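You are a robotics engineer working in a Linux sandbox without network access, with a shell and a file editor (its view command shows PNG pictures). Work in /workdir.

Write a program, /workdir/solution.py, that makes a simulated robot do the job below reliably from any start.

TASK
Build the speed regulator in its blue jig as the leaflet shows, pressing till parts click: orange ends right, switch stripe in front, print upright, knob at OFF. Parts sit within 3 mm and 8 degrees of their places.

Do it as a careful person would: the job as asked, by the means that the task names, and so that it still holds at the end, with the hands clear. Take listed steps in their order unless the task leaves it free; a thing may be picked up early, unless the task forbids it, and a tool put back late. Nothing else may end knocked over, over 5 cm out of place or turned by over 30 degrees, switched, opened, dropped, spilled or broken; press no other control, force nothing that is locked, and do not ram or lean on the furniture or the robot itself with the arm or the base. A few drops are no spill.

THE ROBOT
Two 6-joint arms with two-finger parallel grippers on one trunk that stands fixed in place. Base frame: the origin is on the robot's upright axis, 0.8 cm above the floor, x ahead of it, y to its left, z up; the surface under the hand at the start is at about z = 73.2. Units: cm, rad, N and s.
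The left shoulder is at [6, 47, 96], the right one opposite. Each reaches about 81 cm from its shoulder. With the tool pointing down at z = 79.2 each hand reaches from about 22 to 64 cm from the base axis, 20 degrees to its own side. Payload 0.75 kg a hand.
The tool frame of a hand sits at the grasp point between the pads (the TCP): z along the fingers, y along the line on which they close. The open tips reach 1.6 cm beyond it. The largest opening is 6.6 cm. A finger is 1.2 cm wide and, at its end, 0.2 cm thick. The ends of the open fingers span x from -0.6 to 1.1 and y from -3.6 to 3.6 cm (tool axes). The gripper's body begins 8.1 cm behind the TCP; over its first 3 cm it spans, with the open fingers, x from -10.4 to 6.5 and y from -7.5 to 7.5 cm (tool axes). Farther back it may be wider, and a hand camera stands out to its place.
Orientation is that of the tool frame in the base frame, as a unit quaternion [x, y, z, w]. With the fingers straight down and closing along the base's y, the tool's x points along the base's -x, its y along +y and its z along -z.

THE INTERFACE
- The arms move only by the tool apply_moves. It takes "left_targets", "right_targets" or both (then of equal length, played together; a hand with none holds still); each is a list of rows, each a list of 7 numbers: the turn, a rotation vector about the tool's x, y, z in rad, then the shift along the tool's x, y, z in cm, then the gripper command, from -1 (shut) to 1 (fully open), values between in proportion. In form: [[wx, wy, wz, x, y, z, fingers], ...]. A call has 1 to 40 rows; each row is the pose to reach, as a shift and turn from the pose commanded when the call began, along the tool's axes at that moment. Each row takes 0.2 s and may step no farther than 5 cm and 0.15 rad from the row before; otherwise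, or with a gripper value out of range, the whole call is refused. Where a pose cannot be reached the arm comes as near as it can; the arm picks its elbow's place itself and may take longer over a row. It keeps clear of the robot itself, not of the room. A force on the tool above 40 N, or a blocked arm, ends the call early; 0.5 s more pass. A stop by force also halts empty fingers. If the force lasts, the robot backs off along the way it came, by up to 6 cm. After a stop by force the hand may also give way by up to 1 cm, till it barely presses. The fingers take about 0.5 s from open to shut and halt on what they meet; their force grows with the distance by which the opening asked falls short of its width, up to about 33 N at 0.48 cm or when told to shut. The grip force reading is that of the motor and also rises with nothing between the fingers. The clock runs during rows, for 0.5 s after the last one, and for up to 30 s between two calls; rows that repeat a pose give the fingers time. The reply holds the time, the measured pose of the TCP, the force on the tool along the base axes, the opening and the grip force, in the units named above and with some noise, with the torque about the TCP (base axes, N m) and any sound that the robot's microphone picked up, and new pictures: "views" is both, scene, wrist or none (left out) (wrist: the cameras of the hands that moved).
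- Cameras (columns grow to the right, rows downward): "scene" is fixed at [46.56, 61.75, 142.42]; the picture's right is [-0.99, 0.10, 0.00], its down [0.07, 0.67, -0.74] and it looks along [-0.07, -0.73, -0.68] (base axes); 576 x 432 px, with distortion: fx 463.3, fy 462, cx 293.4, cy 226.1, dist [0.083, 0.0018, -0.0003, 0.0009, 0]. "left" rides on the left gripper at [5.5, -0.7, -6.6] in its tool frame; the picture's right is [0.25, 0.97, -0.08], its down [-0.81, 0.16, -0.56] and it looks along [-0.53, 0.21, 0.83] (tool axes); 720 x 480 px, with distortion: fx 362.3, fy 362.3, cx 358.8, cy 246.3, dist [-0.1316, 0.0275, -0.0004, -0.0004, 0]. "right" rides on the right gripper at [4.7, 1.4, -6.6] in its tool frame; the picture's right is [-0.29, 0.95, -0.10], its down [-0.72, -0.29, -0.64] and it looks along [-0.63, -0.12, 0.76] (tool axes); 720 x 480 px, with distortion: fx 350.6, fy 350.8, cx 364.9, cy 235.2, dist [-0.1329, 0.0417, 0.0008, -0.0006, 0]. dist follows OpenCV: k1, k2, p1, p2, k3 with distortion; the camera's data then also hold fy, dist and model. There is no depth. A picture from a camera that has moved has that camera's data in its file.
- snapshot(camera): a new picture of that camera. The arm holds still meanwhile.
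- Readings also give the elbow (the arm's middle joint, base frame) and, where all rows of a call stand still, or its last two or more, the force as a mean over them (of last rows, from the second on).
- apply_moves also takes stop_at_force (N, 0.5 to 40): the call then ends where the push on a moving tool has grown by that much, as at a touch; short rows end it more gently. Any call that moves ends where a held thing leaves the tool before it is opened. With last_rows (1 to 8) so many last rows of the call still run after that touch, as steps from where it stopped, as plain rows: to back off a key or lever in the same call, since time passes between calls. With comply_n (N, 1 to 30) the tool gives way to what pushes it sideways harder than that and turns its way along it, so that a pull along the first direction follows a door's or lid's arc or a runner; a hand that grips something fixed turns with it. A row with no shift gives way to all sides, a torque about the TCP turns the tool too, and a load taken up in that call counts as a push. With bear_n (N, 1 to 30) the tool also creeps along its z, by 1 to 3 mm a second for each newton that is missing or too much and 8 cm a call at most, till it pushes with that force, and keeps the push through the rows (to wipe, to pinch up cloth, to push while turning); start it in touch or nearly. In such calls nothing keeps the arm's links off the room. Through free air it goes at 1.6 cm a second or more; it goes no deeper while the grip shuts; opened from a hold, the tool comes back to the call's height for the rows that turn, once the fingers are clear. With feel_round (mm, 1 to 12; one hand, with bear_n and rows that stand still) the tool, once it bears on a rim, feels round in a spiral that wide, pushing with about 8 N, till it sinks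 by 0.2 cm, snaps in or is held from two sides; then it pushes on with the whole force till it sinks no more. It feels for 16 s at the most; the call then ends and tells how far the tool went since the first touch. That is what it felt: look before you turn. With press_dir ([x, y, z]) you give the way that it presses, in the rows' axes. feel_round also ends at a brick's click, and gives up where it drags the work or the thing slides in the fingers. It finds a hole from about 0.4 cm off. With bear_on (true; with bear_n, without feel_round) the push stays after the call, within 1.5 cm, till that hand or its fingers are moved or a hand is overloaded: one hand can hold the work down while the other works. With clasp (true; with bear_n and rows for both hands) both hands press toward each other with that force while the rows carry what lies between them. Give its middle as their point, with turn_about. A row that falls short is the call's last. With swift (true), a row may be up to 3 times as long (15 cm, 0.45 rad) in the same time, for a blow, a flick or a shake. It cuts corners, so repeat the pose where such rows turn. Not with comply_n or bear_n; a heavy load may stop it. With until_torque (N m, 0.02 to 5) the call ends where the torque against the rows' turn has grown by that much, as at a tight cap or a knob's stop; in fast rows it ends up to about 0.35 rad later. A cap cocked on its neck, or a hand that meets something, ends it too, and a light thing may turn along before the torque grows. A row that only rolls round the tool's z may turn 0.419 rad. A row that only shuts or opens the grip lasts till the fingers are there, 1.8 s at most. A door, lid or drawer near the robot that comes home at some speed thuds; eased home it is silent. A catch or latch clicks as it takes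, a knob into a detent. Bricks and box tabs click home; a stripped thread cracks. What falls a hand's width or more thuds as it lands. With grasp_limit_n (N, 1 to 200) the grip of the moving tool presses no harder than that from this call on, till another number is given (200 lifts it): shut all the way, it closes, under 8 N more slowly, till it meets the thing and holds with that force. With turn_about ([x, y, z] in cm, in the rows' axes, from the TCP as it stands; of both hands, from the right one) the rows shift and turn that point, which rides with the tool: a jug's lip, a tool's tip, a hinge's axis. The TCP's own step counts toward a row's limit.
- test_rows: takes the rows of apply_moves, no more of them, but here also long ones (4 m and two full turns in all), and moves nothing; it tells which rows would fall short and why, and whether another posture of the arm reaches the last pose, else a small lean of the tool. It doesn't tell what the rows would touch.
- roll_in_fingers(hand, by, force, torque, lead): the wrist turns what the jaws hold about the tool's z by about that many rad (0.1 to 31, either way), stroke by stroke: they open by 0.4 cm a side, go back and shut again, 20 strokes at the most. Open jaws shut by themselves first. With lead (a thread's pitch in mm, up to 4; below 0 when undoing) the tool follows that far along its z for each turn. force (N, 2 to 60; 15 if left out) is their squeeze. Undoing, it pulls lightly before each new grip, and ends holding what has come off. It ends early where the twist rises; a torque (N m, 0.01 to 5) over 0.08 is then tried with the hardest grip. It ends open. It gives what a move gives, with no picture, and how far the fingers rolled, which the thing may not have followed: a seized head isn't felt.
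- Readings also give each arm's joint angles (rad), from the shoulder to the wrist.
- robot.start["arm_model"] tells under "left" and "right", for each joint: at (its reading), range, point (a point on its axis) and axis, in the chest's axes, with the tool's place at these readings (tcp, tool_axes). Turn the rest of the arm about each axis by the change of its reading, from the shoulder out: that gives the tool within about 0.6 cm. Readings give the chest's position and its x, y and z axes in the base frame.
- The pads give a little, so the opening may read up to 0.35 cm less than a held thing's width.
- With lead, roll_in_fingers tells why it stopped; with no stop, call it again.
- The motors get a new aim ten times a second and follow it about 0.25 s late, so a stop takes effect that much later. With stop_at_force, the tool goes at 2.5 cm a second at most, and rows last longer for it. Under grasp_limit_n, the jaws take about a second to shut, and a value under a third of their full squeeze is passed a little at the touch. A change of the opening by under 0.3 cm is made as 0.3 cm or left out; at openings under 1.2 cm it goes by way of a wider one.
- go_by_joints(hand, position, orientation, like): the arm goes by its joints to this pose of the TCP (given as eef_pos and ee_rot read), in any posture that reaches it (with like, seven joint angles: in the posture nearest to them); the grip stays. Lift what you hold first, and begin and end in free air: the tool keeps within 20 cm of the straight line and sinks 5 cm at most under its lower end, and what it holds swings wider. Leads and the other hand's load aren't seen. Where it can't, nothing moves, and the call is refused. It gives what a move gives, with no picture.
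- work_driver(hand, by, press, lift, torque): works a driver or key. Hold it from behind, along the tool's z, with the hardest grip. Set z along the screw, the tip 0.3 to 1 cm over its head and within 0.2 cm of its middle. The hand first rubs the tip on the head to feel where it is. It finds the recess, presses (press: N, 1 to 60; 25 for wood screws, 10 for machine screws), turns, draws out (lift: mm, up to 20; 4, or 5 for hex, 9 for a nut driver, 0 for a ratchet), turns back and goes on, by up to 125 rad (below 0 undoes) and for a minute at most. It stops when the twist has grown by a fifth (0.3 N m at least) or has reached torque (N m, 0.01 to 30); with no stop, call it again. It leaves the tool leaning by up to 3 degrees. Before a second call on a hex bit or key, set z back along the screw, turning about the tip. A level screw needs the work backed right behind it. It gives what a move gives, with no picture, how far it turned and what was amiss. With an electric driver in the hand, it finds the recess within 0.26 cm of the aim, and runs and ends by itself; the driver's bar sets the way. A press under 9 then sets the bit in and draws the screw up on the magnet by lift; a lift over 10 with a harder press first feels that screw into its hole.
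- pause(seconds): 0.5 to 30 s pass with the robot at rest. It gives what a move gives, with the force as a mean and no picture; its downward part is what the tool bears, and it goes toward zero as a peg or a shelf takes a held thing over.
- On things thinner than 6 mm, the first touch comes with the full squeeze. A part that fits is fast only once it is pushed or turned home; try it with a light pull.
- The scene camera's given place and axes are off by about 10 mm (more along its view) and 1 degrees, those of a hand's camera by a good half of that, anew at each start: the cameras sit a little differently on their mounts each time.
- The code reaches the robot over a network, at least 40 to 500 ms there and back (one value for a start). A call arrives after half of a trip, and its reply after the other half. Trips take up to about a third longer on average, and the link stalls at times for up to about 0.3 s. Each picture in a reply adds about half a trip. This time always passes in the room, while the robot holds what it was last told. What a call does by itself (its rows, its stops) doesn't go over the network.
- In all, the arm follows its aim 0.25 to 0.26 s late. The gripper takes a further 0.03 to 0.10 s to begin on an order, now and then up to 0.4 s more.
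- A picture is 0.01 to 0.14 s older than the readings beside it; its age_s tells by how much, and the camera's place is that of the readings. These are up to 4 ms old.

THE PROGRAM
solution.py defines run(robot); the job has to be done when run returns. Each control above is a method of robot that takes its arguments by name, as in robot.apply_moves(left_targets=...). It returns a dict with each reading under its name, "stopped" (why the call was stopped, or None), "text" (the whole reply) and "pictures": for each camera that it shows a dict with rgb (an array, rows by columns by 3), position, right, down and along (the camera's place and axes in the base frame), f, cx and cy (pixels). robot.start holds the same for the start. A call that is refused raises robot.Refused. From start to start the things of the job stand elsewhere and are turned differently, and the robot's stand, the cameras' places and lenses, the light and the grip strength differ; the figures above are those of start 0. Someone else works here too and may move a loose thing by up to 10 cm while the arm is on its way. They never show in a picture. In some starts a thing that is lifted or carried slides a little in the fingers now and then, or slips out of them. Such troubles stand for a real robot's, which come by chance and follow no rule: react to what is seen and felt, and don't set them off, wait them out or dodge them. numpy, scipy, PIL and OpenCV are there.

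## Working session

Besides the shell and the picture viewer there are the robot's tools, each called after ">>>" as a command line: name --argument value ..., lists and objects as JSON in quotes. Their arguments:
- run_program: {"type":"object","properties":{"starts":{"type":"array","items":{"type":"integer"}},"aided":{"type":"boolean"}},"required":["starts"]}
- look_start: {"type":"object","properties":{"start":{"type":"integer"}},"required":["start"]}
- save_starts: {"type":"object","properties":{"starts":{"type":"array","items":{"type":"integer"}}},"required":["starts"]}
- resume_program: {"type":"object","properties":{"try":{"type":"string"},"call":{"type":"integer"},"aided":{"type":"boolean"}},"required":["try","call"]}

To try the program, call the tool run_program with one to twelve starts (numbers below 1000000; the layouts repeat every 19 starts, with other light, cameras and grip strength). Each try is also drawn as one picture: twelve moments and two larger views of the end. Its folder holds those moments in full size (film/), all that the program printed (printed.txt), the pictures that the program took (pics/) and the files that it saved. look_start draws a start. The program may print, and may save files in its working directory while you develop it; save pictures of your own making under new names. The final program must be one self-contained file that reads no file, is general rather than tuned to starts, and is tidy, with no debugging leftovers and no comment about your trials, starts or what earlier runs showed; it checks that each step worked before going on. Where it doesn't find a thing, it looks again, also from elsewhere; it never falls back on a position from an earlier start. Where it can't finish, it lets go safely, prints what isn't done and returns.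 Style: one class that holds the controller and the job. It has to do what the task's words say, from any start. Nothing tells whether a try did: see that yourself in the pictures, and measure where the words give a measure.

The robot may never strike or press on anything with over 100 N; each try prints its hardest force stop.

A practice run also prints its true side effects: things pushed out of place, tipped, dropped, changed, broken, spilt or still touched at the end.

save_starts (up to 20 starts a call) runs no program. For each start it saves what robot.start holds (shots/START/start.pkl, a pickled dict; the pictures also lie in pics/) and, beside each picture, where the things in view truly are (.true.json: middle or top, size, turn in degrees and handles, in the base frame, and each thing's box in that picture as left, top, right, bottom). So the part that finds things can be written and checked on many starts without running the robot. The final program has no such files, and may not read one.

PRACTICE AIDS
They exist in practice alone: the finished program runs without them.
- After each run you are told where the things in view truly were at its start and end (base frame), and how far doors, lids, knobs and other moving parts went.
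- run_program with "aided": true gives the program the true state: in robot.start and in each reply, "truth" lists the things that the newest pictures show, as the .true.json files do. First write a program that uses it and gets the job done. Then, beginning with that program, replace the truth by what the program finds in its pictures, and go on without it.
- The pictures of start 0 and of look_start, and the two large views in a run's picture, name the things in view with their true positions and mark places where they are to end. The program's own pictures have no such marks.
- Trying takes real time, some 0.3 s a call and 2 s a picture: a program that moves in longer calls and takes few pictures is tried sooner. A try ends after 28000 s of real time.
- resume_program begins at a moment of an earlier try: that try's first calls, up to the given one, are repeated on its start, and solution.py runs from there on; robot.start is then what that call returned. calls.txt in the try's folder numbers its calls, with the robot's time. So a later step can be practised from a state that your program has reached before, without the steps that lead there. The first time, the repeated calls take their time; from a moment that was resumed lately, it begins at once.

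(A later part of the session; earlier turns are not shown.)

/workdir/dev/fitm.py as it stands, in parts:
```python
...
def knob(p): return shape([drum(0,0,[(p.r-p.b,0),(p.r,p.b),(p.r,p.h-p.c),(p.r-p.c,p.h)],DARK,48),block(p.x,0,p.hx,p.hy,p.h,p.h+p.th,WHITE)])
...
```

```bash
cd /workdir && sed -n 1330,1660p solution.py
```

```text
        others = [*view.blinds, *self.bodies(view, part)]
        if part.small and not part.gripped:
            fit, priors = refine(view, part.form, T, steady, others, (4, 3, 2, 2)), [steady]
        else:
            turned = [T @ to_pad @ spin(y=angle) @ inv(to_pad) for angle in np.arange(-0.36, 0.4, 0.12)]
            starts = sorted((s for S in turned for s in shifts(view, part.form, S, 30, others, 1)), key=lambda s: -s[0])
            fits = [refine(view, part.form, S, sliding, others, (5, 3, 2, 2), T) for _, S in [(0, T), *starts[:2]]]
            fit, priors = max(fits, key=lambda fit: fit.score * np.sqrt(fit.length)), [steady, sliding]
        part.fit = fit
        if fit.score < 0.25:
            return False
        root, bias = evidence(fit, part.radius)
        errors = root @ to_six(inv(T) @ fit.T) - bias
        for prior in priors:
            change = np.linalg.solve(root.T @ root + prior, root.T @ errors)
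            if errors @ (errors - root @ change) < 20:
                break
        part.in_hand = part.in_hand @ to_pose(change)
        return not (part.small and part.gripped)

    def lay(self, thing, W):
        """Enters a thing in the map as lying near the pose W."""
        if thing is self.jig:
            thing.frame = self.frame(self.table, slide(*W[:2, 3]) @ spin(z=yaw_of(W)), (0, 0, 1, 10, 10, 0))
            thing.state = "fitted"
        else:
            thing.frame, thing.state = self.frame(None, W, (0.15,) * 3 + (3,) * 3), "loose"

    def on_jig(self, part):
        return self.jig.frame and norm((self.where(part) - self.where(self.jig))[:2, 3]) < self.jig.radius

    def ground(self, part):
        """Ties a part that lies flat on the table or on a rack to that level."""
        W, frame = levelled(self.where(part), 0.2 / part.radius), part.frame
        upward, foot = np.abs(W[2, :3]) > 1 - 1e-6, lowest(part, W) - self.level()
        for height in (0, RACK_HEIGHT) if part.racked and not self.on_jig(part) else (0,):
            if not frame.parent and upward.any() and abs(foot - height) < 0.4:
                frame.parent, frame.nominal = self.table, slide(z=height - foot - self.level()) @ W
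                self.x[frame.at] = 0
                self.sigma[frame.at] = *np.where(upward, 0.2, 0.002), *np.where(upward, 0.06 if height else 0.01, 3)
                self.solve()

    def settle(self):
        """Enters the fitted parts anew at their seats, where each has a little play."""
        for part in self.things.values():
            if part.state == "fitted" and part is not self.jig:
                base = self.things[part.base]
                part.frame = self.frame(base.frame, self.nearest_seat(part), (0.002, 0.002, 0.012, 0.04, 0.04, 0.02))

    def find(self, thing, views, faces=None, least=0.0):
        """Looks for a thing all over these views and enters it in the map, if it has the least merit."""
        fits = [fit for view in views for fit in
                search(self.refresh(view), thing, self.level(), self.bodies(view, thing), faces or thing.faces)]
        for fit in fits:
            fit.merit *= 0.75 ** sum(norm(fit.W[:2, 3] - place) < 2.5 for place in thing.false_finds)
            fit.merit *= distances(carry(fit.W, [thing.size * UP / 2]), self.racks, -np.inf)[0] > 0
        best = thing.found = max(fits, key=lambda fit: fit.merit, default=None)
        if not best or best.merit < max(least, LEAST_MERIT[thing.name]):
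            return False
        self.lay(thing, best.W)
        self.note(best.view.shot, thing, best)
        self.solve(3, 0.5)
        thing.sure = False
        self.read_markings(best.view, thing, best.T)
        for view in sorted(views, key=lambda v: norm(v.camera[:3, 3] - best.view.camera[:3, 3]))[1:]:
            self.track(view, thing)
        self.solve()
        self.ground(thing)
        return True

    def read_markings(self, view, thing, T):
        """Turns a thing, seen at T, in the map the way that its markings show; False if they don't tell."""
        known, turn, plain = self.bodies(view, thing), np.eye(4), True
        if thing.rolls:
            tops = [(view.camera @ T @ roll)[:3, 2] for roll in thing.rolls]
            thing.prints += [(top, print_on_top(view, thing, T @ roll, [*view.blinds, *known]))
                             for top, roll in zip(tops, thing.rolls)]
            scores = np.array([sum(seen for face, seen in thing.prints if face @ top > 0.8) for top in tops])
            best = np.argmax(scores - 0.15 * np.arange(len(tops)))
            turn, plain = thing.rolls[best], scores[best] > 0.5
        if not thing.either_way and thing.name != "board" and (view.camera @ T @ turn)[2, 2] > 0.7:
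            turns = [spin(z=2 * np.pi * k / thing.turns) for k in range(thing.turns)]
            about, margin = best_turn(view, thing.form, T @ turn, turns, known)
            turn, plain = (turn @ about, plain) if margin > 0.2 else (turn, False)
        if not np.allclose(turn, np.eye(4)):
            fit = refine(view, thing.form, T @ turn, certainty(0.05, 0.3), [*view.blinds, *known], (5, 3, 2, 2))
            self.lay(thing, self.where(thing) @ turn)
            self.note(view.shot, thing, fit)
            self.solve()
        return plain

    def sweep(self, arms, interest):
        """Brings one of the arms to where most of the interest (one weight for each place of FIELD) is in sight."""
        choices = []
        for arm in arms:
            lens = as_view(self.robot.start["pictures"][arm.name])
            blinds = [(fingers(OPEN - 0.6), inv(arm.mount) @ slide(z=0.4))]
            stations = itertools.product((30, 38, 46, 54), (6, 16, 26, 36), [23], (-0.15, 0.1), (-0.5, 0, 0.5))
            poses = np.array([self.station(arm, *station) for station in stations])
            free = (joint_room(arm.geo, self.joints_for(arm, poses)) > 0.05) & (self.clearance(arm, poses, OPEN) > 2)
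            here = self.tool(arm)
            for T in poses[free]:
                points = carry(inv(T @ arm.mount), FIELD + self.level() * UP)
                rays = rays_to(points)
                sight = in_picture(lens, rays, 25) & (norm(rays) < 1.5) & (cast(rays, blinds)[0] < 0)
                sight = sight * np.clip((56 - norm(points)) / 20, 0, 0.85)
                choices.append((interest @ sight * (1 - norm(T[:3, 3] - here[:3, 3]) / 200), arm, T, sight))
        _, arm, T, sight = max(choices, key=lambda choice: choice[0])
        interest *= 1 - sight
        self.travel(arm, T, OPEN)
        return arm

    def survey(self):
        """Looks over the bench with both hands: for the fingers, the leaflet, the jig and the parts."""
        views = []
        for arm in self.arms:
            outward = FIELD[:, 1] * np.sign(arm.geo.shoulder[1])
            interest = np.interp(outward, (-20, -5, 35, 48), (0, 1, 1, 0.2))
            own = [self.picture(self.sweep([arm], interest)) for _ in range(5)]
            arm.mount = inv(max((find_fingers(v, arm.width, arm.told_mount) for v in own), key=lambda f: f.score).T)
            views += own
        self.leaflet = find_leaflet([self.refresh(v) for v in views], self.level(), (70, 0, -np.pi / 2), (16, 40, 0.7))
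        for name, least in LEAST_MERIT.items():
            thing = self.things[name]
            thing.sure = self.find(thing, views, thing.faces[:1], least * (1.4 if thing.small else 1))
            if thing.sure and not thing.small:
                self.table_tones.append(implied_table(thing.found.view, thing.form, thing.found.T))
            if thing.racked and thing.sure and self.where(thing)[2, 3] > self.level() + RACK_HEIGHT / 2:
                W = self.where(thing)
                self.racks.append((rack(thing.size[0]), slide(*W[:2, 3], self.level()) @ spin(z=yaw_of(W))))
        for part in self.parts:
            if part.small and not part.sure:
                self.find(part, views)
        self.leaflet = find_leaflet([self.refresh(v) for v in views], self.level(), self.leaflet, (6, 10, 0.2))

    def hunt(self, thing):
        """Looks for a lost thing, first round the place where it was last, then all over the bench."""
        interest, views = 0.02 + np.exp(-np.square(norm(FIELD[:, :2] - thing.last_seen) / 11)), []
        for attempt in range(18):
            if attempt in (0, 2, 4, 8):
                arm = self.vantage(thing, np.append(thing.last_seen, self.level() + 2), UP, 18, views)
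            else:
                arm = self.sweep(self.arms, interest)
            views.append(self.look(arm, thing)[0])
            if self.find(thing, views[-1:]):
                return
        raise RuntimeError(f"the {thing.name} is nowhere to be seen")

    def vantage(self, thing, point, facing, distance, views):
        """Brings a hand's camera to about that distance from a thing's point and tells which hand.

        It looks from the facing side, past other things and from elsewhere than the earlier views."""
        choices = []
        for arm in self.arms:
            eye = arm.mount[:3, 3]
            poses = np.array([slide(*point) @ spin(z=heading) @ spin(y=np.pi + lean)
                              @ slide(*-eye - unit(TIP - eye) * (distance + more))
                              for heading in np.arange(0, 6.2, 0.35) for lean in np.arange(-0.6, 0.5, 0.2)
                              for more in (0, 3)])
            sights = unit((poses @ arm.mount)[:, :3, 3] - point)
            gaps = distances(point + sights[:, None] * np.arange(1, 6, 0.5)[:, None], self.obstacles(thing), -np.inf)
            cost = 0.02 * self.strain(arm, poses) - np.minimum(sights @ facing, 0.8) + 0.15 * arm.parked
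            cost += sum(np.exp(10 * (sights @ unit(view.camera[:3, 3] - point) - 1)) for view in views)
            cost += 2 * np.maximum(1.5 - self.clearance(arm, poses, OPEN), 0) + np.resize([0, 0.05], len(poses))
            cost += np.clip(0.7 - gaps.min(1), 0, 1)
            choices.append((cost.min(), arm, poses[cost.argmin()]))
        cost, arm, T = min(choices, key=lambda choice: choice[0])
        if cost == np.inf:
            return self.sweep(self.arms, np.exp(-norm(FIELD[:, :2] - point[:2]) / 3))
        self.travel(arm, T, OPEN)
        return arm

    def examine(self, part):
        """Looks at a part from close by and from several sides, till it is plain how it lies or that it isn't there."""
        views, sighted = [], False
        while not part.sure:
            W, frame = self.where(part), part.frame
            arm = self.vantage(part, carry(W, part.size * UP / 2), W[:3, 2], 12 + part.radius, views)
            view, found = self.look(arm, part)
            if self.find(part, [view], least=part.fit.score * part.fit.agreement + 0.05 if found else 0) or found:
                plain = self.read_markings(view, part, self.seen_from(view.shot, part.frame)[0])
                for earlier in views if part.frame is not frame else ():
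                    self.track(earlier, part)
                self.solve()
                self.ground(part)
                part.sure, sighted = plain and bool(sighted or part.frame.parent), True
            elif found is False or (views and not sighted):
                part.false_finds.append(W[:2, 3])
                part.frame, part.state, part.prints = None, "lost", []
                return
            views.append(view)
            part.sure = part.sure or len(views) > 3

    def lose(self, thing):
        thing.last_seen, thing.false_finds = self.where(thing)[:2, 3], []
        thing.frame, thing.state, thing.prints = None, "lost", []

    def look(self, arm, part):
        """Measures the work in the jig and a part in a new picture; tells what came of the part."""
        view = self.picture(arm)
        found = part.state == "held" and self.track_load(view)
        for thing in self.things.values():
            if thing.state == "fitted" and (not thing.small or thing.name == part.base):
                self.track(view, thing)
        if part.state == "loose":
            found = self.track(view, part)
        self.solve()
        return view, found

    # ------------------------------------------------------------ choosing hand, hold and way

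    def strain(self, arm, poses, beyond=0.0):
        """How awkward tool poses are for an arm; infinite where it can't take them and rise from them.

        beyond tells how much farther the joints' aims should be able to go."""
        q, risen = self.joints_for(arm, poses), self.joints_for(arm, slide(z=7) @ poses)
        room = np.minimum(joint_room(arm.geo, q + beyond / 3), joint_room(arm.geo, risen))
        spare = np.minimum(joint_room(arm.geo, q + beyond), room)
        lean = np.arccos(np.clip(-poses[..., 2, 2], -1, 1))
        sight = poses[..., 2, :3] @ unit(TIP - arm.mount[:3, 3])
        cost = ((lean / 0.45) ** 2 + 0.4 / np.minimum(sight, -0.2) ** 2 + 0.1 * np.abs(q[..., 5]) + 0.2 * q[..., 3] ** 2
                + np.where(spare > 0, 0.01 / (np.abs(spare) + 0.01), 1 - 150 * spare))
        for T in arm.setbacks:
            cost = cost + 2 * np.exp(-np.square((poses - T) * (1.5, 1.5, 1.5, 0.4)).sum((-2, -1)))
        return np.where((room > 0) & body_clear(poses, self.level()), cost, np.inf)

    def effort(self, arm, part, W, options, gaps, beyond=0.0, taking=False):
        """The strain of each hold on a part at W, raised where the fingers, parted by gaps, are cramped."""
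        poses = W @ np.array([hold.before if taking else hold.T for hold in options])
        widths = np.array([hold.width for hold in options])
        cost = self.strain(arm, poses, beyond) + [hold.cost for hold in options]
        for width in set(widths[cost < np.inf]):
            some = (widths == width) & (cost < np.inf)
            room = np.min([self.clearance(arm, poses[some], min(width + gap, OPEN), part) for gap in gaps], 0)
            cost[some] += np.where(room > 0.02, 0.1 / np.clip(room, 0.02, 0.5), np.inf)
        return cost

    def seats(self, part):
        """A part's poses, when fitted, in the frame of the thing that it goes on."""
        return [part.seat, part.seat @ spin(z=np.pi)] if part.either_way else [part.seat]

    def nearest_seat(self, part):
        lies = inv(self.where(self.things[part.base])) @ self.where(part)
        return max(self.seats(part), key=lambda seat: seat[:3, 0] @ lies[:3, 0])

    def off_seat(self, part):
        """How far a part is from its seat: turn and shift."""
        return to_six(inv(self.where(self.things[part.base]) @ self.nearest_seat(part)) @ self.where(part))

    def push_for(self, part, W, beyond=0.0):
        """The best arm and pose to press with the fingertips on a part at W, if there is any."""
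        options, found = [], []
        for heading, lean in itertools.product(np.arange(24) * np.pi / 12, np.radians(np.arange(-55, 56, 5))):
            T = spin(z=heading) @ spin(y=np.pi + lean)
            point = TIP - (np.clip(5 * T[2, 0], -0.45, 0.45), 0, 0)
            options.append(Record(T=slide(z=part.push) @ T @ slide(*-point), point=point, width=part.straddle, cost=0))
        for arm in self.arms:
            cost = self.effort(arm, part, slide(z=0.15) @ W, options, [0], beyond)
            if cost.min() < np.inf:
                found.append(Record(cost=cost.min(), arm=arm, hold=options[cost.argmin()]))
        return min(found, key=lambda push: push.cost, default=None)

    def way_in(self, arm, part):
        """A short way along the table that brings a part nearer to an arm, clear of other things and untipped."""
        ways, W = np.array([(np.cos(a), np.sin(a), 0) for a in np.arange(0, 6.2, 0.3)]), self.where(part)
        swept = carry(W, part.form.corners) + ways[:, None, None] * np.arange(1, 7)[:, None, None]
        room = distances(swept, self.obstacles(part), -np.inf).min(-1)
        tipping = (np.abs(ways @ W[:3, :3]) / part.size).max(1) * (np.abs(W[2, :3]) @ part.size)
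        gain = ways @ unit(arm.geo.shoulder - W[:3, 3]) + 0.6 * room[:, -1] + 5 * np.minimum(room.min(1), 0.3)
        return 6 * ways[np.argmax(gain - 3 * np.maximum(tipping, 1))]

    def free_places(self, part):
        """Poses on the bare table where a part can be put down and taken again, and how cramped each is."""
        places = np.array(list(itertools.product(np.arange(27 + part.radius, 56, 2.5), np.arange(-30, 31, 2.5),
                                                 [self.level()])))
        around = np.array([(r * np.cos(a), r * np.sin(a), 0.3) for a in np.arange(0, 6.2, 0.4)
                           for r in (part.radius / 2, part.radius + 1)])
        room = distances(places[:, None] + around, self.obstacles(part), -np.inf).min(1)
        headings = np.arange(12) * np.pi / 6
        stops = [slide(*place) @ spin(z=heading) for place in places[room > 1] for heading in headings]
        return np.array(stops), np.repeat(0.5 / room[room > 1], len(headings))

    def spare_place(self, arm, W):
        """A handy place to put the held part down as it lies at W, near there but not there."""
        part = arm.held
        stops, cramp = self.free_places(part)
        stops = stops @ as_laid(part, W)
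        away = norm(stops[:, :2, 3] - W[:2, 3])
        cost = self.strain(arm, stops @ inv(part.in_hand)) + cramp + away / 20 + 5 * (away < 5)
        best = stops[np.argsort(cost)[:40]]
        room = self.clearance(arm, best @ inv(part.in_hand), min(part.width + TAKING_GAP, OPEN), part)
        return best[np.argmax(np.minimum(room, 0.05))]

    def fitting(self, arm, part, seat, options):
        """The effort of pressing a part into a seat with each of these holds."""
        return self.effort(arm, part, self.where(self.things[part.base]) @ seat, options, (0, LEAVING_GAP), PRESS_REACH)

    def onward(self, part, stops):
        """The effort still to come for a part that stands at each of the stops, and for one lying on its side there."""
        options, standing, lying = holds(part, np.eye(4)), np.full(len(stops), 30.0), np.full(len(stops), 70.0)
        slanted = stops @ slide(z=0.5) @ spin(y=np.pi - RIGHTING / 2) @ slide(*-TIP)
        for arm in self.arms:
            for seat in self.seats(part):
                cost = self.fitting(arm, part, seat, options)
                for k in np.argsort(cost)[:6]:
                    standing = np.minimum(standing, cost[k] + 0.6 * self.strain(arm, stops @ options[k].T))
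            if not upright(self.where(part)):
                cramped = self.clearance(arm, slanted, part.size[1] + TAKING_GAP, part) < 0.05
                lying = np.minimum(lying, 40 + self.strain(arm, slanted) + 20 * cramped)
        return standing, lying

    def plan(self, part, gap, easings):
        """The best next move of a loose part: straight to its seat, or to a stop on the table for a new hold.

        A toppled part is set on its foot, nearly upright so that it tips the rest of the way, or else
        laid where a hand can do that. There is no plan if the fingers, parted by gap, can't get at it."""
        W = levelled(self.where(part))
        options, plans = holds(part, W, easings), []
        stops, cramp = self.free_places(part)
        standing, lying = self.onward(part, stops)
        for arm in self.arms:
            taking = 0.6 * self.effort(arm, part, W, options, (0, gap), taking=True)
            for seat in self.seats(part) if upright(W) else ():
                cost = taking + self.fitting(arm, part, seat, options)
                plans.append(Record(cost=cost.min(), arm=arm, hold=options[cost.argmin()], seat=seat, stop=None))
            handy = np.argsort(taking)[:np.isfinite(taking).sum()]
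            for k, turn in itertools.product(*((handy[:60], [0]) if upright(W) else (handy, (0, -RIGHTING, RIGHTING)))):
                face = as_laid(part, levelled(W, 1) @ pose(options[k].T[:3, 1] * turn))
                cost = (taking[k] + 0.6 * self.strain(arm, stops @ face @ options[k].T) + cramp + 1.5
                        + (standing if upright(face) else lying * (1 - min(round(face[2, 2]), 0))))
                plans += [Record(cost=cost[i], arm=arm, hold=options[k], seat=None, stop=stops[i] @ face)
```

```bash
cd /workdir && sed -n 1660,1946p solution.py
```

```text
                plans += [Record(cost=cost[i], arm=arm, hold=options[k], seat=None, stop=stops[i] @ face)
                          for i in np.argsort(cost)[:30:6]]
        for plan in sorted(plans, key=lambda plan: plan.cost):
            if plan.cost < np.inf and (plan.stop is None
                                       or self.effort(plan.arm, part, plan.stop, [plan.hold], [TAKING_GAP]) < np.inf):
                return Record(**vars(plan), gap=gap)
        return None


    # ------------------------------------------------------------ the job

    def inspect(self, arm, part):
        """Measures a loose part from above it; True if it lies as the map had it."""
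        before = self.where(part)
        view, found = self.look(arm, part)
        if not found:
            if found is False:
                self.lose(part)
            self.find(part, [view])
            part.sure = False
            return False
        self.read_markings(view, part, part.fit.T)
        self.ground(part)
        change = to_six(inv(before) @ self.where(part))
        part.sure = norm(change[:2]) < 0.15
        return norm(change[:3]) < 0.15 and norm(change[3:]) < 1

    def take(self, part, plan):
        """Picks a part up; False if it is not where it was or does not come along."""
        arm, hold = plan.arm, plan.hold

        def above(rise):
            return slide(z=rise) @ levelled(self.where(part)) @ hold.before

        farther = np.array([above(3) @ slide(*back * unit(arm.mount[:3, 3] - TIP)) for back in range(5, -1, -1)])
        outlook = farther[np.minimum(joint_room(arm.geo, self.joints_for(arm, farther)), 0).argmax()]
        if not (self.travel(arm, outlook, OPEN) and self.inspect(arm, part)):
            return False
        self.follow(arm, self.line(arm, arm.q, above(2.3), 1.0), hold.width + TAKING_GAP + 1)
        if not self.inspect(arm, part):
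            return False
        if not self.descend(arm, above(0.4), TIP, 0.13, hold.width + plan.gap):
            self.rise(arm, 3)
            return False
        self.nudge(arm, (0, 0, carry(above(0), TIP)[2] - carry(self.tool(arm), TIP)[2]))
        miss = to_six(inv(above(0) @ PAD) @ self.tool(arm) @ PAD) * (0, 1, 0, 1, 0, 1)
        self.grip(arm, 0)
        if not -0.4 < arm.width - hold.width < 0.2:
            self.grip(arm, hold.width + plan.gap)
            self.rise(arm, 3)
            return False
        part.in_hand, part.width, part.gripped = PAD @ inv(hold.T @ PAD @ to_pose(miss)), hold.width, None
        part.sure, part.prints = tilt_of(self.where(part)) < 0.3, []
        part.frame, part.state, part.holder, arm.held = None, "held", arm, part
        view = self.picture(arm)
        self.track_load(view)
        part.gripped = Record(view=view, in_hand=part.in_hand)
        self.rise(arm, 1.5)
        return self.holding(arm)

    def holding(self, arm):
        """Whether a part is still between the fingers; if not, it counts as lost and they free what they have met."""
        part = arm.held
        if part and arm.width < max(part.width - 0.6, 0.08):
            self.lose(part)
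            arm.held = None
            self.grip(arm, part.width + LEAVING_GAP)
            self.rise(arm, 3)
        return bool(arm.held)

    def bring(self, arm, seat):
        """Brings the held part to just above where it meets the guides of a seat on its base.

        False if it slides or slips on the way, or if something is in the way."""
        part = arm.held

        def target():
            return self.where(self.things[part.base]) @ seat

        def above(rise):
            return slide(z=part.entry + rise) @ target() @ inv(part.in_hand)

        if norm(self.off_seat(part)[3:]) > 3 and not self.travel(arm, above(1.8)):
            return False
        tolerance = 0.055 if part.small else 0.07
        for attempt in range(6):
            if not (self.holding(arm) and self.look(arm, part)[1]):
                return False
            miss = to_six(inv(target()) @ self.where(part))
            if attempt and norm(miss[3:5]) < tolerance * (1.2 + attempt / 3) and norm(miss[:3]) < 0.04:
                return True
            if not self.descend(arm, above(0.35), part.in_hand[:3, 3], tolerance):
                break
        return False

    def let_go(self, arm, gap, W):
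        """Opens the fingers and draws them up off the part, which is then taken to lie at W."""
        part = arm.held
        self.relax(arm)
        self.grip(arm, part.width + gap)
        arm.held = None
        part.frame, part.state = self.frame(None, W, (0.04,) * 3 + (0.12,) * 3), "loose"
        part.last_seen, part.false_finds = W[:2, 3], []
        self.rise(arm, part.height + 0.5)

    def put_down(self, arm, stop):
        """Sets the held part on the table, at stop if that works, else at another free place."""
        part = arm.held

        def above(rise):
            return slide(z=rise) @ stop @ inv(part.in_hand)

        def height():
            return lowest(part, self.where(part)) - self.level()

        for attempt in range(3):
            arrived = self.travel(arm, above(2))
            for _ in range(4):
                if not self.holding(arm):
                    return
                self.look(arm, part)
                if not arrived or (height() < 1.3 and norm(to_six(inv(stop) @ self.where(part))[:3]) < 0.1):
                    break
                arrived = self.descend(arm, above(0.8), TIP, 0.4)
            if arrived:
                self.lower(arm, height() + 0.3)
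                if height() < 0.9:
                    break
            stop = self.spare_place(arm, stop)
        if self.holding(arm):
            W = levelled(self.where(part), 0.4)
            self.let_go(arm, TAKING_GAP, slide(z=self.level() - lowest(part, W)) @ W)

    def fit(self, arm, seat):
        """Lowers the held part into its seat, feeling about if it stands on a rim, and presses it home.

        If that fails, the part goes back to the table for a new look and a new hold."""
        part = arm.held
        for attempt, (x, y) in enumerate(FEELING):
            brought = self.bring(arm, slide(x, y) @ seat)
            if brought:
                self.insert(arm, firmly=attempt > 0 or not part.small)
            if not self.holding(arm):
                return
            if part.clicked or (brought and self.in_place(part)):
                self.let_go(arm, LEAVING_GAP, self.where(part))
                self.check(arm, part)
                return
            if not brought:
                break
            self.relax(arm)
            arm.setbacks.append(self.tool(arm))
            self.rise(arm, 1.5)
        else:
            part.sure = False
        self.set_aside(arm)

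    def insert(self, arm, firmly):
        """Lowers the held part till it stops, urges it past the rim if told so, and presses it once it has sunk in."""
        part = arm.held
        self.lower(arm, self.off_seat(part)[5] + 0.2)
        if self.holding(arm) and (part.name != "knob" or self.track_load(self.picture(arm))):
            if firmly and norm(self.off_seat(part)[3:5]) < 0.2:
                self.press(arm, PAD[:3, 3], 15)
            if part.clicks and self.off_seat(part)[5] < SUNK:
                self.press(arm, PAD[:3, 3], 31)

    def set_aside(self, arm):
        if self.holding(arm):
            self.put_down(arm, self.spare_place(arm, levelled(self.where(arm.held), 1)))

    def check(self, arm, part):
        """Looks where a part is that the fingers have just left."""
        self.follow(arm, self.line(arm, arm.q, self.tool(arm) @ slide(z=-3)), OPEN)
        if self.look(arm, part)[1] is False and not part.clicked:
            self.lose(part)

    def touch(self, part, push, place):
        """Sets the fingertips on a part whose pose place() tells; False if it is gone or something is in the way."""
        arm = push.arm

        def above(rise):
            return slide(z=rise) @ place() @ push.hold.T

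        if not self.travel(arm, above(part.height - part.push + 2), OPEN) or self.look(arm, part)[1] is False:
            return False
        self.grip(arm, part.straddle)
        if not self.descend(arm, above(0.7), push.hold.point, 0.08):
            return False
        self.lower(arm, 0.8)
        return True

    def press_home(self, part):
        """Presses a part that sits in its place with the fingertips till it clicks."""
        def seat():
            return self.where(self.things[part.base]) @ part.seat

        push = self.push_for(part, seat(), 1.8 * PRESS_REACH)
        if not push:
            return
        if self.touch(part, push, seat):
            self.press(push.arm, push.hold.point, 38)
            self.relax(push.arm)
        self.rise(push.arm, part.height - part.push + 1)
        self.check(push.arm, part)

    def draw_in(self, part):
        """Slides a part that no hand can take along the table under the fingertips."""
        def top():
            W = self.where(part)
            middle = carry(W, part.size * UP / 2)
            return W if upright(W) else slide(*middle[:2], carry(W, part.form.corners)[:, 2].max() - part.push)

        push = self.push_for(part, top())
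        if not push or self.on_jig(part):
            raise RuntimeError(f"no hand can get at the {part.name}")
        if self.touch(part, push, top):
            self.press(push.arm, push.hold.point, 4)
            self.nudge(push.arm, self.way_in(push.arm, part))
        self.rise(push.arm, part.height - part.push + 1)
        self.lose(part)

    def in_place(self, part):
        off = self.off_seat(part)
        return part.clicked or (norm(off[:2]) < 0.12 and abs(off[2]) < 0.08 and norm(off[3:5]) < 0.25 and off[5] < SUNK)

    def move_on(self, part):
        """Takes a loose part to its seat, or to a stop on the way there."""
        plan = (self.plan(part, TAKING_GAP, EASINGS[:5 if part.name == "cover" else 1])
                or self.plan(part, TIGHT_GAP, EASINGS))
        if not plan:
            self.draw_in(part)
            return
        T = self.where(part) @ plan.hold.before
        if not self.take(part, plan):
            plan.arm.setbacks.append(T)
        elif plan.stop is None:
            self.fit(plan.arm, plan.seat)
        else:
            self.put_down(plan.arm, plan.stop)
            plan.arm.setbacks.append(plan.stop @ plan.hold.T)

    def assemble(self, part):
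        """Does whatever is next for a part till it sits in its place and, if it is one that clicks, has clicked."""
        self.work, urges = part, [self.press_home, self.press_home, self.move_on, self.press_home] * part.clicks
        for _ in range(30):
            if part.state == "lost":
                self.hunt(part)
            elif not (part.sure or part.clicked):
                self.examine(part)
            elif not self.in_place(part):
                self.move_on(part)
            elif urges and not part.clicked:
                urges.pop(0)(part)
            else:
                part.state = "fitted"
                self.settle()
                for arm in self.arms:
                    arm.setbacks = []
                return
        raise RuntimeError(f"the {part.name} does not go into its place")

    def withdraw(self):
        """Puts down whatever is still held and takes both hands clear of the work."""
        for arm, step in itertools.product(self.arms, (self.set_aside, self.park)):
            try:
                step(arm)
            except (Exception, self.robot.Refused) as trouble:
                print(f"The {arm.name} hand could not withdraw as planned: {trouble}")

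    def build(self):
        try:
            self.survey()
            if self.jig.state == "lost":
                self.hunt(self.jig)
            for part in self.parts:
                self.assemble(part)
        except (Exception, self.robot.Refused) as trouble:
            print(f"Cannot go on: {trouble}")
        self.withdraw()
        missing = [f"the {part.name} is not fitted" if part.state != "fitted" else f"the {part.name} did not click"
                   for part in self.parts if part.state != "fitted" or part.clicks != part.clicked]
        print("Not done: " + "; ".join(missing) if missing else "The speed regulator is built.")


def run(robot):
    RegulatorBuilder(robot).build()
```

```bash
cd /workdir && cat build.sh && head -5 src/a_geom.py && tail -5 src/q_plan.py | cat -A | tail -5 && head -3 src/r_job.py | cat -A && ls runs | tail -5
```

```text
#!/bin/bash
# build.sh [dev-file ...]: concatenates src and the given dev pieces into solution.py
cd /workdir; cat src/*.py > solution.py
for f in "$@"; do cat dev/$f.py >> solution.py; done
python3 -m py_compile solution.py && wc -l solution.py; rm -rf __pycache__
import itertools
from types import SimpleNamespace as Record

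import cv2
import numpy as np
            if plan.cost < np.inf and (plan.stop is None$
                                       or self.effort(plan.arm, part, plan.stop, [plan.hold], [TAKING_GAP]) < np.inf):$
                return Record(**vars(plan), gap=gap)$
        return None$
$
$
    # ------------------------------------------------------------ the job$
$
033_start343
033_start344
033_start345
033_start346
033_start347
```

```bash
cd /workdir && python3 - <<'E'
p='src/q_plan.py'; s=open(p).read().rstrip('\n')+'\n'; open(p,'w').write(s)
p='src/a_geom.py'; s=open(p).read()
s='''"""Builds the speed regulator in its jig: backplate, board, three capacitors, switch, cover, knob.

Solid models of the jig, the parts and the fingers are fitted to the hand cameras' pictures. One least-squares
map holds where the things are and how far the arms truly lie from their readings.
"""
'''+s
open(p,'w').write(s)
E
./build.sh && awk 'length>120' solution.py; grep -n -B2 "# -----" solution.py | grep -c '^[0-9]*-$'; grep -n "open(\|truth\|pickle\|imwrite" solution.py
```

```text
1950 solution.py
20
```

>>> run_program --starts '[348,349,350,351,352,353,354,355,356,357,358,359]'

```text
start 348: the program ran to its end; ended at 695 s after 375 calls; force stops 0; side effects: none; picture: runs/034_start348/film.png
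truly, at the start (base frame, cm): regulator backplate middle [41.3, 25.7, 75.2], turned -63.0 degrees; circuit board middle [60.7, 21.1, 76.5], turned -100.0 degrees; yellow capacitor middle [40.0, -10.9, 75.1], turned 58.0 degrees; red capacitor middle [43.1, -15.9, 75.2], turned 122.0 degrees; blue capacitor middle [35.9, -9.5, 75.3], turned -119.0 degrees; rotary switch middle [43.2, -28.0, 76.4], turned -69.0 degrees; regulator cover middle [54.0, -15.3, 75.6], turned -74.0 degrees; regulator knob middle [66.8, -30.7, 75.2], turned -97.0 degrees; regulator leaflet middle [80.1, 1.4, 87.6], turned -80.0 degrees
truly, at the end (base frame, cm): regulator backplate middle [52.4, 2.6, 76.2], turned -93.0 degrees; circuit board middle [52.5, 2.6, 77.0], turned -93.0 degrees; yellow capacitor middle [52.7, 6.3, 77.0], turned -92.0 degrees; red capacitor middle [52.6, 4.9, 77.1], turned -94.0 degrees; blue capacitor middle [52.4, 0.4, 77.2], turned 87.0 degrees; regulator cover middle [52.4, 2.6, 77.7], turned -93.0 degrees; regulator knob middle [52.5, 2.6, 79.9], turned -94.0 degrees
The speed regulator is built.

start 349: the program ran to its end; ended at 549 s after 308 calls; force stops 0; side effects: none; picture: runs/034_start349/film.png
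truly, at the start (base frame, cm): regulator backplate middle [64.0, 11.6, 76.8], turned -90.0 degrees; circuit board middle [47.9, 10.5, 75.8], turned -74.0 degrees; yellow capacitor middle [37.9, -22.9, 75.7], turned 60.0 degrees; red capacitor middle [48.8, -36.6, 75.8], turned -136.0 degrees; blue capacitor middle [51.9, -18.0, 75.9], turned -68.0 degrees; rotary switch middle [34.8, -34.9, 76.9], turned -83.0 degrees; regulator cover middle [62.4, -25.5, 76.1], turned -113.0 degrees; regulator knob middle [42.9, -22.4, 75.8], turned -111.0 degrees
truly, at the end (base frame, cm): regulator backplate middle [51.6, -8.6, 76.7], turned -104.0 degrees; circuit board middle [51.6, -8.5, 77.5], turned -105.0 degrees; yellow capacitor middle [52.6, -4.9, 77.6], turned -105.0 degrees; regulator cover middle [51.6, -8.6, 78.3], turned -104.0 degrees
The speed regulator is built.

start 350: the program ran to its end; ended at 800 s after 363 calls; force stops 0; side effects: none; picture: runs/034_start350/film.png
truly, at the start (base frame, cm): regulator backplate middle [65.4, 14.5, 76.6], turned -105.0 degrees; circuit board middle [47.7, 19.3, 75.4], turned -121.0 degrees; yellow capacitor middle [37.4, -3.9, 75.3], turned -141.0 degrees; red capacitor middle [52.9, -31.2, 75.4], turned -96.0 degrees; blue capacitor middle [51.2, -38.1, 75.5], turned 96.0 degrees; rotary switch middle [38.1, -21.7, 76.5], turned -86.0 degrees; regulator cover middle [54.7, -23.6, 75.7], turned -105.0 degrees; regulator knob middle [41.9, -12.5, 75.4], turned -92.0 degrees
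truly, at the end (base frame, cm): regulator backplate middle [54.3, -4.9, 76.3], turned -99.0 degrees; circuit board middle [54.3, -4.9, 77.1], turned -99.0 degrees; yellow capacitor middle [54.8, -1.2, 77.2], turned -99.0 degrees; regulator cover middle [54.3, -4.9, 77.9], turned -99.0 degrees; regulator knob middle [54.3, -4.9, 80.1], turned -99.0 degrees
The speed regulator is built.

start 351: the program ran to its end; ended at 763 s after 375 calls; force stops 0; side effects: none; picture: runs/034_start351/film.png
truly, at the start (base frame, cm): regulator backplate middle [36.7, 12.0, 74.6], turned -83.0 degrees; circuit board middle [53.3, 25.4, 75.9], turned -82.0 degrees; yellow capacitor middle [39.2, 4.7, 74.5], turned -80.0 degrees; red capacitor middle [34.7, -12.6, 74.6], turned -65.0 degrees; blue capacitor middle [36.2, -16.9, 74.7], turned -102.0 degrees; rotary switch middle [41.3, -16.4, 75.8], turned -96.0 degrees; regulator cover middle [60.7, -12.2, 75.0], turned -78.0 degrees; regulator knob middle [50.1, -19.7, 74.6], turned -74.0 degrees
truly, at the end (base frame, cm): rotary switch middle [49.0, 4.8, 77.7], turned -82.0 degrees; regulator cover middle [49.0, 4.7, 77.1], turned -82.0 degrees
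The speed regulator is built.

start 352: the program ran to its end; ended at 897 s after 500 calls; force stops 0; side effects: none; picture: runs/034_start352/film.png
truly, at the start (base frame, cm): regulator backplate middle [40.5, 19.0, 74.7], turned -53.0 degrees; circuit board middle [57.2, 27.5, 76.0], turned -87.0 degrees; yellow capacitor middle [46.6, -4.5, 74.7], turned -60.0 degrees; red capacitor middle [46.6, -18.9, 74.8], turned 89.0 degrees; blue capacitor middle [45.8, -12.9, 74.9], turned 116.0 degrees; rotary switch middle [43.9, -28.0, 75.9], turned -73.0 degrees; regulator cover middle [57.3, -13.5, 75.1], turned -67.0 degrees; regulator knob middle [69.1, -17.6, 74.8], turned -57.0 degrees
truly, at the end (base frame, cm): regulator backplate middle [51.3, 7.2, 75.7], turned -87.0 degrees; regulator cover middle [51.3, 7.2, 77.2], turned -87.0 degrees; regulator knob middle [51.3, 7.2, 79.5], turned -85.0 degrees
The speed regulator is built.

start 353: the program ran to its end; ended at 610 s after 315 calls; force stops 0; side effects: none; picture: runs/034_start353/film.png
truly, at the start (base frame, cm): regulator backplate middle [43.3, 11.3, 75.7], turned -69.0 degrees; circuit board middle [60.2, 22.9, 77.0], turned -91.0 degrees; yellow capacitor middle [35.3, 1.3, 75.6], turned -67.0 degrees; red capacitor middle [57.6, -30.0, 75.7], turned 59.0 degrees; blue capacitor middle [48.0, -21.2, 75.8], turned -75.0 degrees; rotary switch middle [42.7, -23.2, 76.9], turned -58.0 degrees; regulator cover middle [61.2, -13.6, 76.1], turned -105.0 degrees; regulator knob middle [51.9, -19.1, 75.7], turned -145.0 degrees
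truly, at the end (base frame, cm): regulator backplate middle [53.0, 3.1, 76.7], turned -91.0 degrees; rotary switch middle [53.1, 3.1, 78.8], turned -91.0 degrees; regulator cover middle [53.0, 3.1, 78.2], turned -91.0 degrees; regulator knob middle [53.1, 3.1, 80.5], turned -91.0 degrees
The speed regulator is built.

start 354: the program did not end by itself; ended at 558 s after 281 calls; force stops 0; side effects: none; picture: runs/034_start354/film.png
truly, at the start (base frame, cm): regulator backplate middle [62.0, 15.5, 75.5], turned -116.0 degrees; circuit board middle [64.6, -18.9, 74.4], turned -108.0 degrees; yellow capacitor middle [45.2, -23.1, 74.2], turned -107.0 degrees; red capacitor middle [38.9, -17.6, 74.3], turned 111.0 degrees; blue capacitor middle [52.1, -18.0, 74.4], turned 115.0 degrees; rotary switch middle [46.2, -31.5, 75.5], turned -105.0 degrees; regulator cover middle [49.2, 16.7, 74.7], turned -107.0 degrees; regulator knob middle [57.6, -37.5, 74.3], turned -99.0 degrees
truly, at the end (base frame, cm): regulator backplate middle [52.6, -5.1, 75.3], turned -100.0 degrees; circuit board middle [52.5, -5.1, 76.1], turned -100.0 degrees; yellow capacitor middle [53.2, -1.5, 76.1], turned 80.0 degrees; blue capacitor middle [52.1, -7.3, 76.3], turned 80.0 degrees; rotary switch middle [52.5, -5.1, 77.4], turned -100.0 degrees; regulator cover middle [32.8, 0.2, 74.7], turned 121.0 degrees; regulator knob middle [57.6, -37.5, 74.3], turned -99.0 degrees

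start 355: the program ran to its end; ended at 737 s after 357 calls; force stops 0; side effects: none; picture: runs/034_start355/film.png
truly, at the start (base frame, cm): regulator backplate middle [59.7, 22.8, 76.4], turned -85.0 degrees; circuit board middle [54.8, -21.4, 75.4], turned 101.0 degrees; yellow capacitor middle [35.8, -0.1, 75.3], turned -80.0 degrees; red capacitor middle [37.2, -24.2, 75.4], turned -124.0 degrees; blue capacitor middle [38.9, -6.9, 75.5], turned -130.0 degrees; rotary switch middle [47.6, -25.7, 76.5], turned -108.0 degrees; regulator cover middle [44.2, 22.4, 75.7], turned 82.0 degrees; regulator knob middle [42.3, -30.4, 75.4], turned -115.0 degrees
truly, at the end (base frame, cm): regulator backplate middle [51.6, 1.5, 76.3], turned -96.0 degrees; rotary switch middle [51.7, 1.5, 78.4], turned -95.0 degrees; regulator cover middle [51.6, 1.5, 77.8], turned -96.0 degrees; regulator knob middle [51.7, 1.5, 80.1], turned -97.0 degrees
The speed regulator is built.

start 356: the program ran to its end; ended at 563 s after 292 calls; force stops 0; side effects: none; picture: runs/034_start356/film.png
truly, at the start (base frame, cm): regulator backplate middle [66.0, 11.3, 76.9], turned 61.0 degrees; circuit board middle [55.8, 17.8, 75.8], turned 123.0 degrees; yellow capacitor middle [37.7, -10.6, 75.7], turned -65.0 degrees; red capacitor middle [58.6, -35.1, 75.8], turned -66.0 degrees; blue capacitor middle [44.9, -12.8, 75.9], turned -77.0 degrees; rotary switch middle [51.4, -22.3, 76.9], turned -57.0 degrees; regulator cover middle [59.5, -24.4, 76.1], turned -102.0 degrees; regulator knob middle [34.8, -21.9, 75.8], turned -58.0 degrees
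truly, at the end (base frame, cm): regulator backplate middle [55.0, -4.7, 76.7], turned -101.0 degrees; circuit board middle [55.0, -4.7, 77.5], turned -101.0 degrees; yellow capacitor middle [55.7, -1.1, 77.6], turned 78.0 degrees; blue capacitor middle [54.6, -6.8, 77.8], turned -102.0 degrees; regulator cover middle [55.0, -4.7, 78.2], turned -101.0 degrees; regulator knob middle [55.0, -4.7, 80.5], turned -102.0 degrees
The speed regulator is built.

start 357: the program ran to its end; ended at 787 s after 438 calls; force stops 0; side effects: none; picture: runs/034_start357/film.png
truly, at the start (base frame, cm): regulator backplate middle [55.2, -30.2, 75.4], turned 98.0 degrees; circuit board middle [63.2, 13.0, 76.7], turned -101.0 degrees; yellow capacitor middle [31.4, -4.8, 75.4], turned -120.0 degrees; red capacitor middle [38.4, -18.9, 75.5], turned -109.0 degrees; blue capacitor middle [48.0, -30.9, 75.6], turned 78.0 degrees; rotary switch middle [37.8, -31.4, 76.6], turned -121.0 degrees; regulator cover middle [41.0, 5.4, 75.8], turned 90.0 degrees; regulator knob middle [38.6, -24.9, 75.5], turned -120.0 degrees
truly, at the end (base frame, cm): regulator backplate middle [52.5, -5.2, 76.4], turned -101.0 degrees; circuit board middle [52.4, -5.3, 77.2], turned -101.0 degrees; yellow capacitor middle [53.1, -1.6, 77.3], turned 79.0 degrees; red capacitor middle [52.9, -3.0, 77.4], turned 79.0 degrees; regulator cover middle [52.5, -5.2, 77.9], turned -101.0 degrees; regulator knob middle [52.4, -5.3, 80.2], turned -103.0 degrees
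The speed regulator is built.

start 358: the program ran to its end; ended at 570 s after 280 calls; force stops 0; side effects: none; picture: runs/034_start358/film.png
truly, at the start (base frame, cm): regulator backplate middle [50.1, -27.0, 75.4], turned -101.0 degrees; circuit board middle [63.4, 11.9, 76.5], turned -111.0 degrees; yellow capacitor middle [43.7, -8.3, 75.4], turned -95.0 degrees; red capacitor middle [44.5, -35.3, 75.5], turned 81.0 degrees; blue capacitor middle [57.2, -29.6, 75.6], turned -94.0 degrees; rotary switch middle [33.8, -36.7, 76.6], turned -138.0 degrees; regulator cover middle [47.3, 8.6, 75.8], turned -136.0 degrees; regulator knob middle [37.5, -10.5, 75.5], turned -82.0 degrees
truly, at the end (base frame, cm): regulator backplate middle [52.1, -7.3, 76.4], turned -104.0 degrees; circuit board middle [52.2, -7.3, 77.2], turned -104.0 degrees; regulator cover middle [52.1, -7.3, 77.9], turned -104.0 degrees; regulator knob middle [52.2, -7.3, 80.2], turned -103.0 degrees
The speed regulator is built.

start 359: the program ran to its end; ended at 806 s after 417 calls; force stops 0; side effects: none; picture: runs/034_start359/film.png
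truly, at the start (base frame, cm): regulator backplate middle [57.8, 29.4, 75.5], turned 82.0 degrees; circuit board middle [64.4, -5.6, 74.4], turned 68.0 degrees; yellow capacitor middle [44.2, -7.3, 74.2], turned -123.0 degrees; red capacitor middle [60.3, -14.2, 74.3], turned 75.0 degrees; blue capacitor middle [59.1, -24.6, 74.4], turned 97.0 degrees; rotary switch middle [41.2, -21.2, 75.5], turned -65.0 degrees; regulator cover middle [38.2, 25.2, 74.7], turned -72.0 degrees; regulator knob middle [36.6, 1.4, 74.3], turned -77.0 degrees
truly, at the end (base frame, cm): regulator backplate middle [54.1, 8.4, 75.3], turned -85.0 degrees; regulator cover middle [54.1, 8.4, 76.8], turned -85.0 degrees; regulator knob middle [54.1, 8.4, 79.0], turned -86.0 degrees
The speed regulator is built.
```

```bash
cd /workdir/runs/034_start354 && ls -la --time-style=full-iso . && cat printed.txt; tail -12 calls.txt | cut -c1-400; ls --time-style=full-iso -l pics | tail -6; ls -l --time-style=full-iso ../034_start35*/calls.txt; free -m; dmesg 2>/dev/null | tail
```

```text
total 1384
drwxr-xr-x   4 agent agent    4096 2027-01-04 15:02:11.040911657 +0000 .
drwxr-xr-x 110 agent agent    4096 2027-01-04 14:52:15.832886552 +0000 ..
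-rw-r--r--   1 agent agent    6375 1970-01-01 00:00:00.000000000 +0000 calls.txt
drwxr-xr-x   2 agent agent    4096 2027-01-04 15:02:11.008911656 +0000 film
-rw-r--r--   1 agent agent 1288954 1970-01-01 00:00:00.000000000 +0000 film.png
drwxr-xr-x   2 agent agent    4096 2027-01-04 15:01:48.289750852 +0000 pics
-rw-r--r--   1 agent agent       0 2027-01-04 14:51:09.720438402 +0000 printed.txt
-rw-r--r--   1 agent agent  101758 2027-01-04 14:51:09.397235251 +0000 solution.py
270 536.3 s snapshot
271 537.9 s apply_moves
272 546.1 s apply_moves
273 546.2 s snapshot
274 548.8 s apply_moves
275 548.9 s snapshot
276 550.5 s apply_moves
277 551.7 s apply_moves
278 552.8 s apply_moves
279 554.2 s apply_moves
280 555.8 s apply_moves
281 557.6 s apply_moves
-rw-r--r-- 1 agent agent    274 1970-01-01 00:00:00.000000000 +0000 309_left.json
-rw-r--r-- 1 agent agent 356653 1970-01-01 00:00:00.000000000 +0000 309_left.png
-rw-r--r-- 1 agent agent    272 1970-01-01 00:00:00.000000000 +0000 312_left.json
-rw-r--r-- 1 agent agent 365046 1970-01-01 00:00:00.000000000 +0000 312_left.png
-rw-r--r-- 1 agent agent    273 1970-01-01 00:00:00.000000000 +0000 314_left.json
-rw-r--r-- 1 agent agent 366096 1970-01-01 00:00:00.000000000 +0000 314_left.png
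-rw-r--r-- 1 agent agent  8325 1970-01-01 00:00:00.000000000 +0000 ../034_start350/calls.txt
-rw-r--r-- 1 agent agent  8599 1970-01-01 00:00:00.000000000 +0000 ../034_start351/calls.txt
-rw-r--r-- 1 agent agent 11490 1970-01-01 00:00:00.000000000 +0000 ../034_start352/calls.txt
-rw-r--r-- 1 agent agent  7170 1970-01-01 00:00:00.000000000 +0000 ../034_start353/calls.txt
-rw-r--r-- 1 agent agent  6375 1970-01-01 00:00:00.000000000 +0000 ../034_start354/calls.txt
-rw-r--r-- 1 agent agent  8164 1970-01-01 00:00:00.000000000 +0000 ../034_start355/calls.txt
-rw-r--r-- 1 agent agent  6641 1970-01-01 00:00:00.000000000 +0000 ../034_start356/calls.txt
-rw-r--r-- 1 agent agent 10053 1970-01-01 00:00:00.000000000 +0000 ../034_start357/calls.txt
-rw-r--r-- 1 agent agent  6356 1970-01-01 00:00:00.000000000 +0000 ../034_start358/calls.txt
-rw-r--r-- 1 agent agent  9568 1970-01-01 00:00:00.000000000 +0000 ../034_start359/calls.txt
               total        used        free      shared  buff/cache   available
Mem:            3984         323        2906          13         994        3661
Swap:              0           0           0
```

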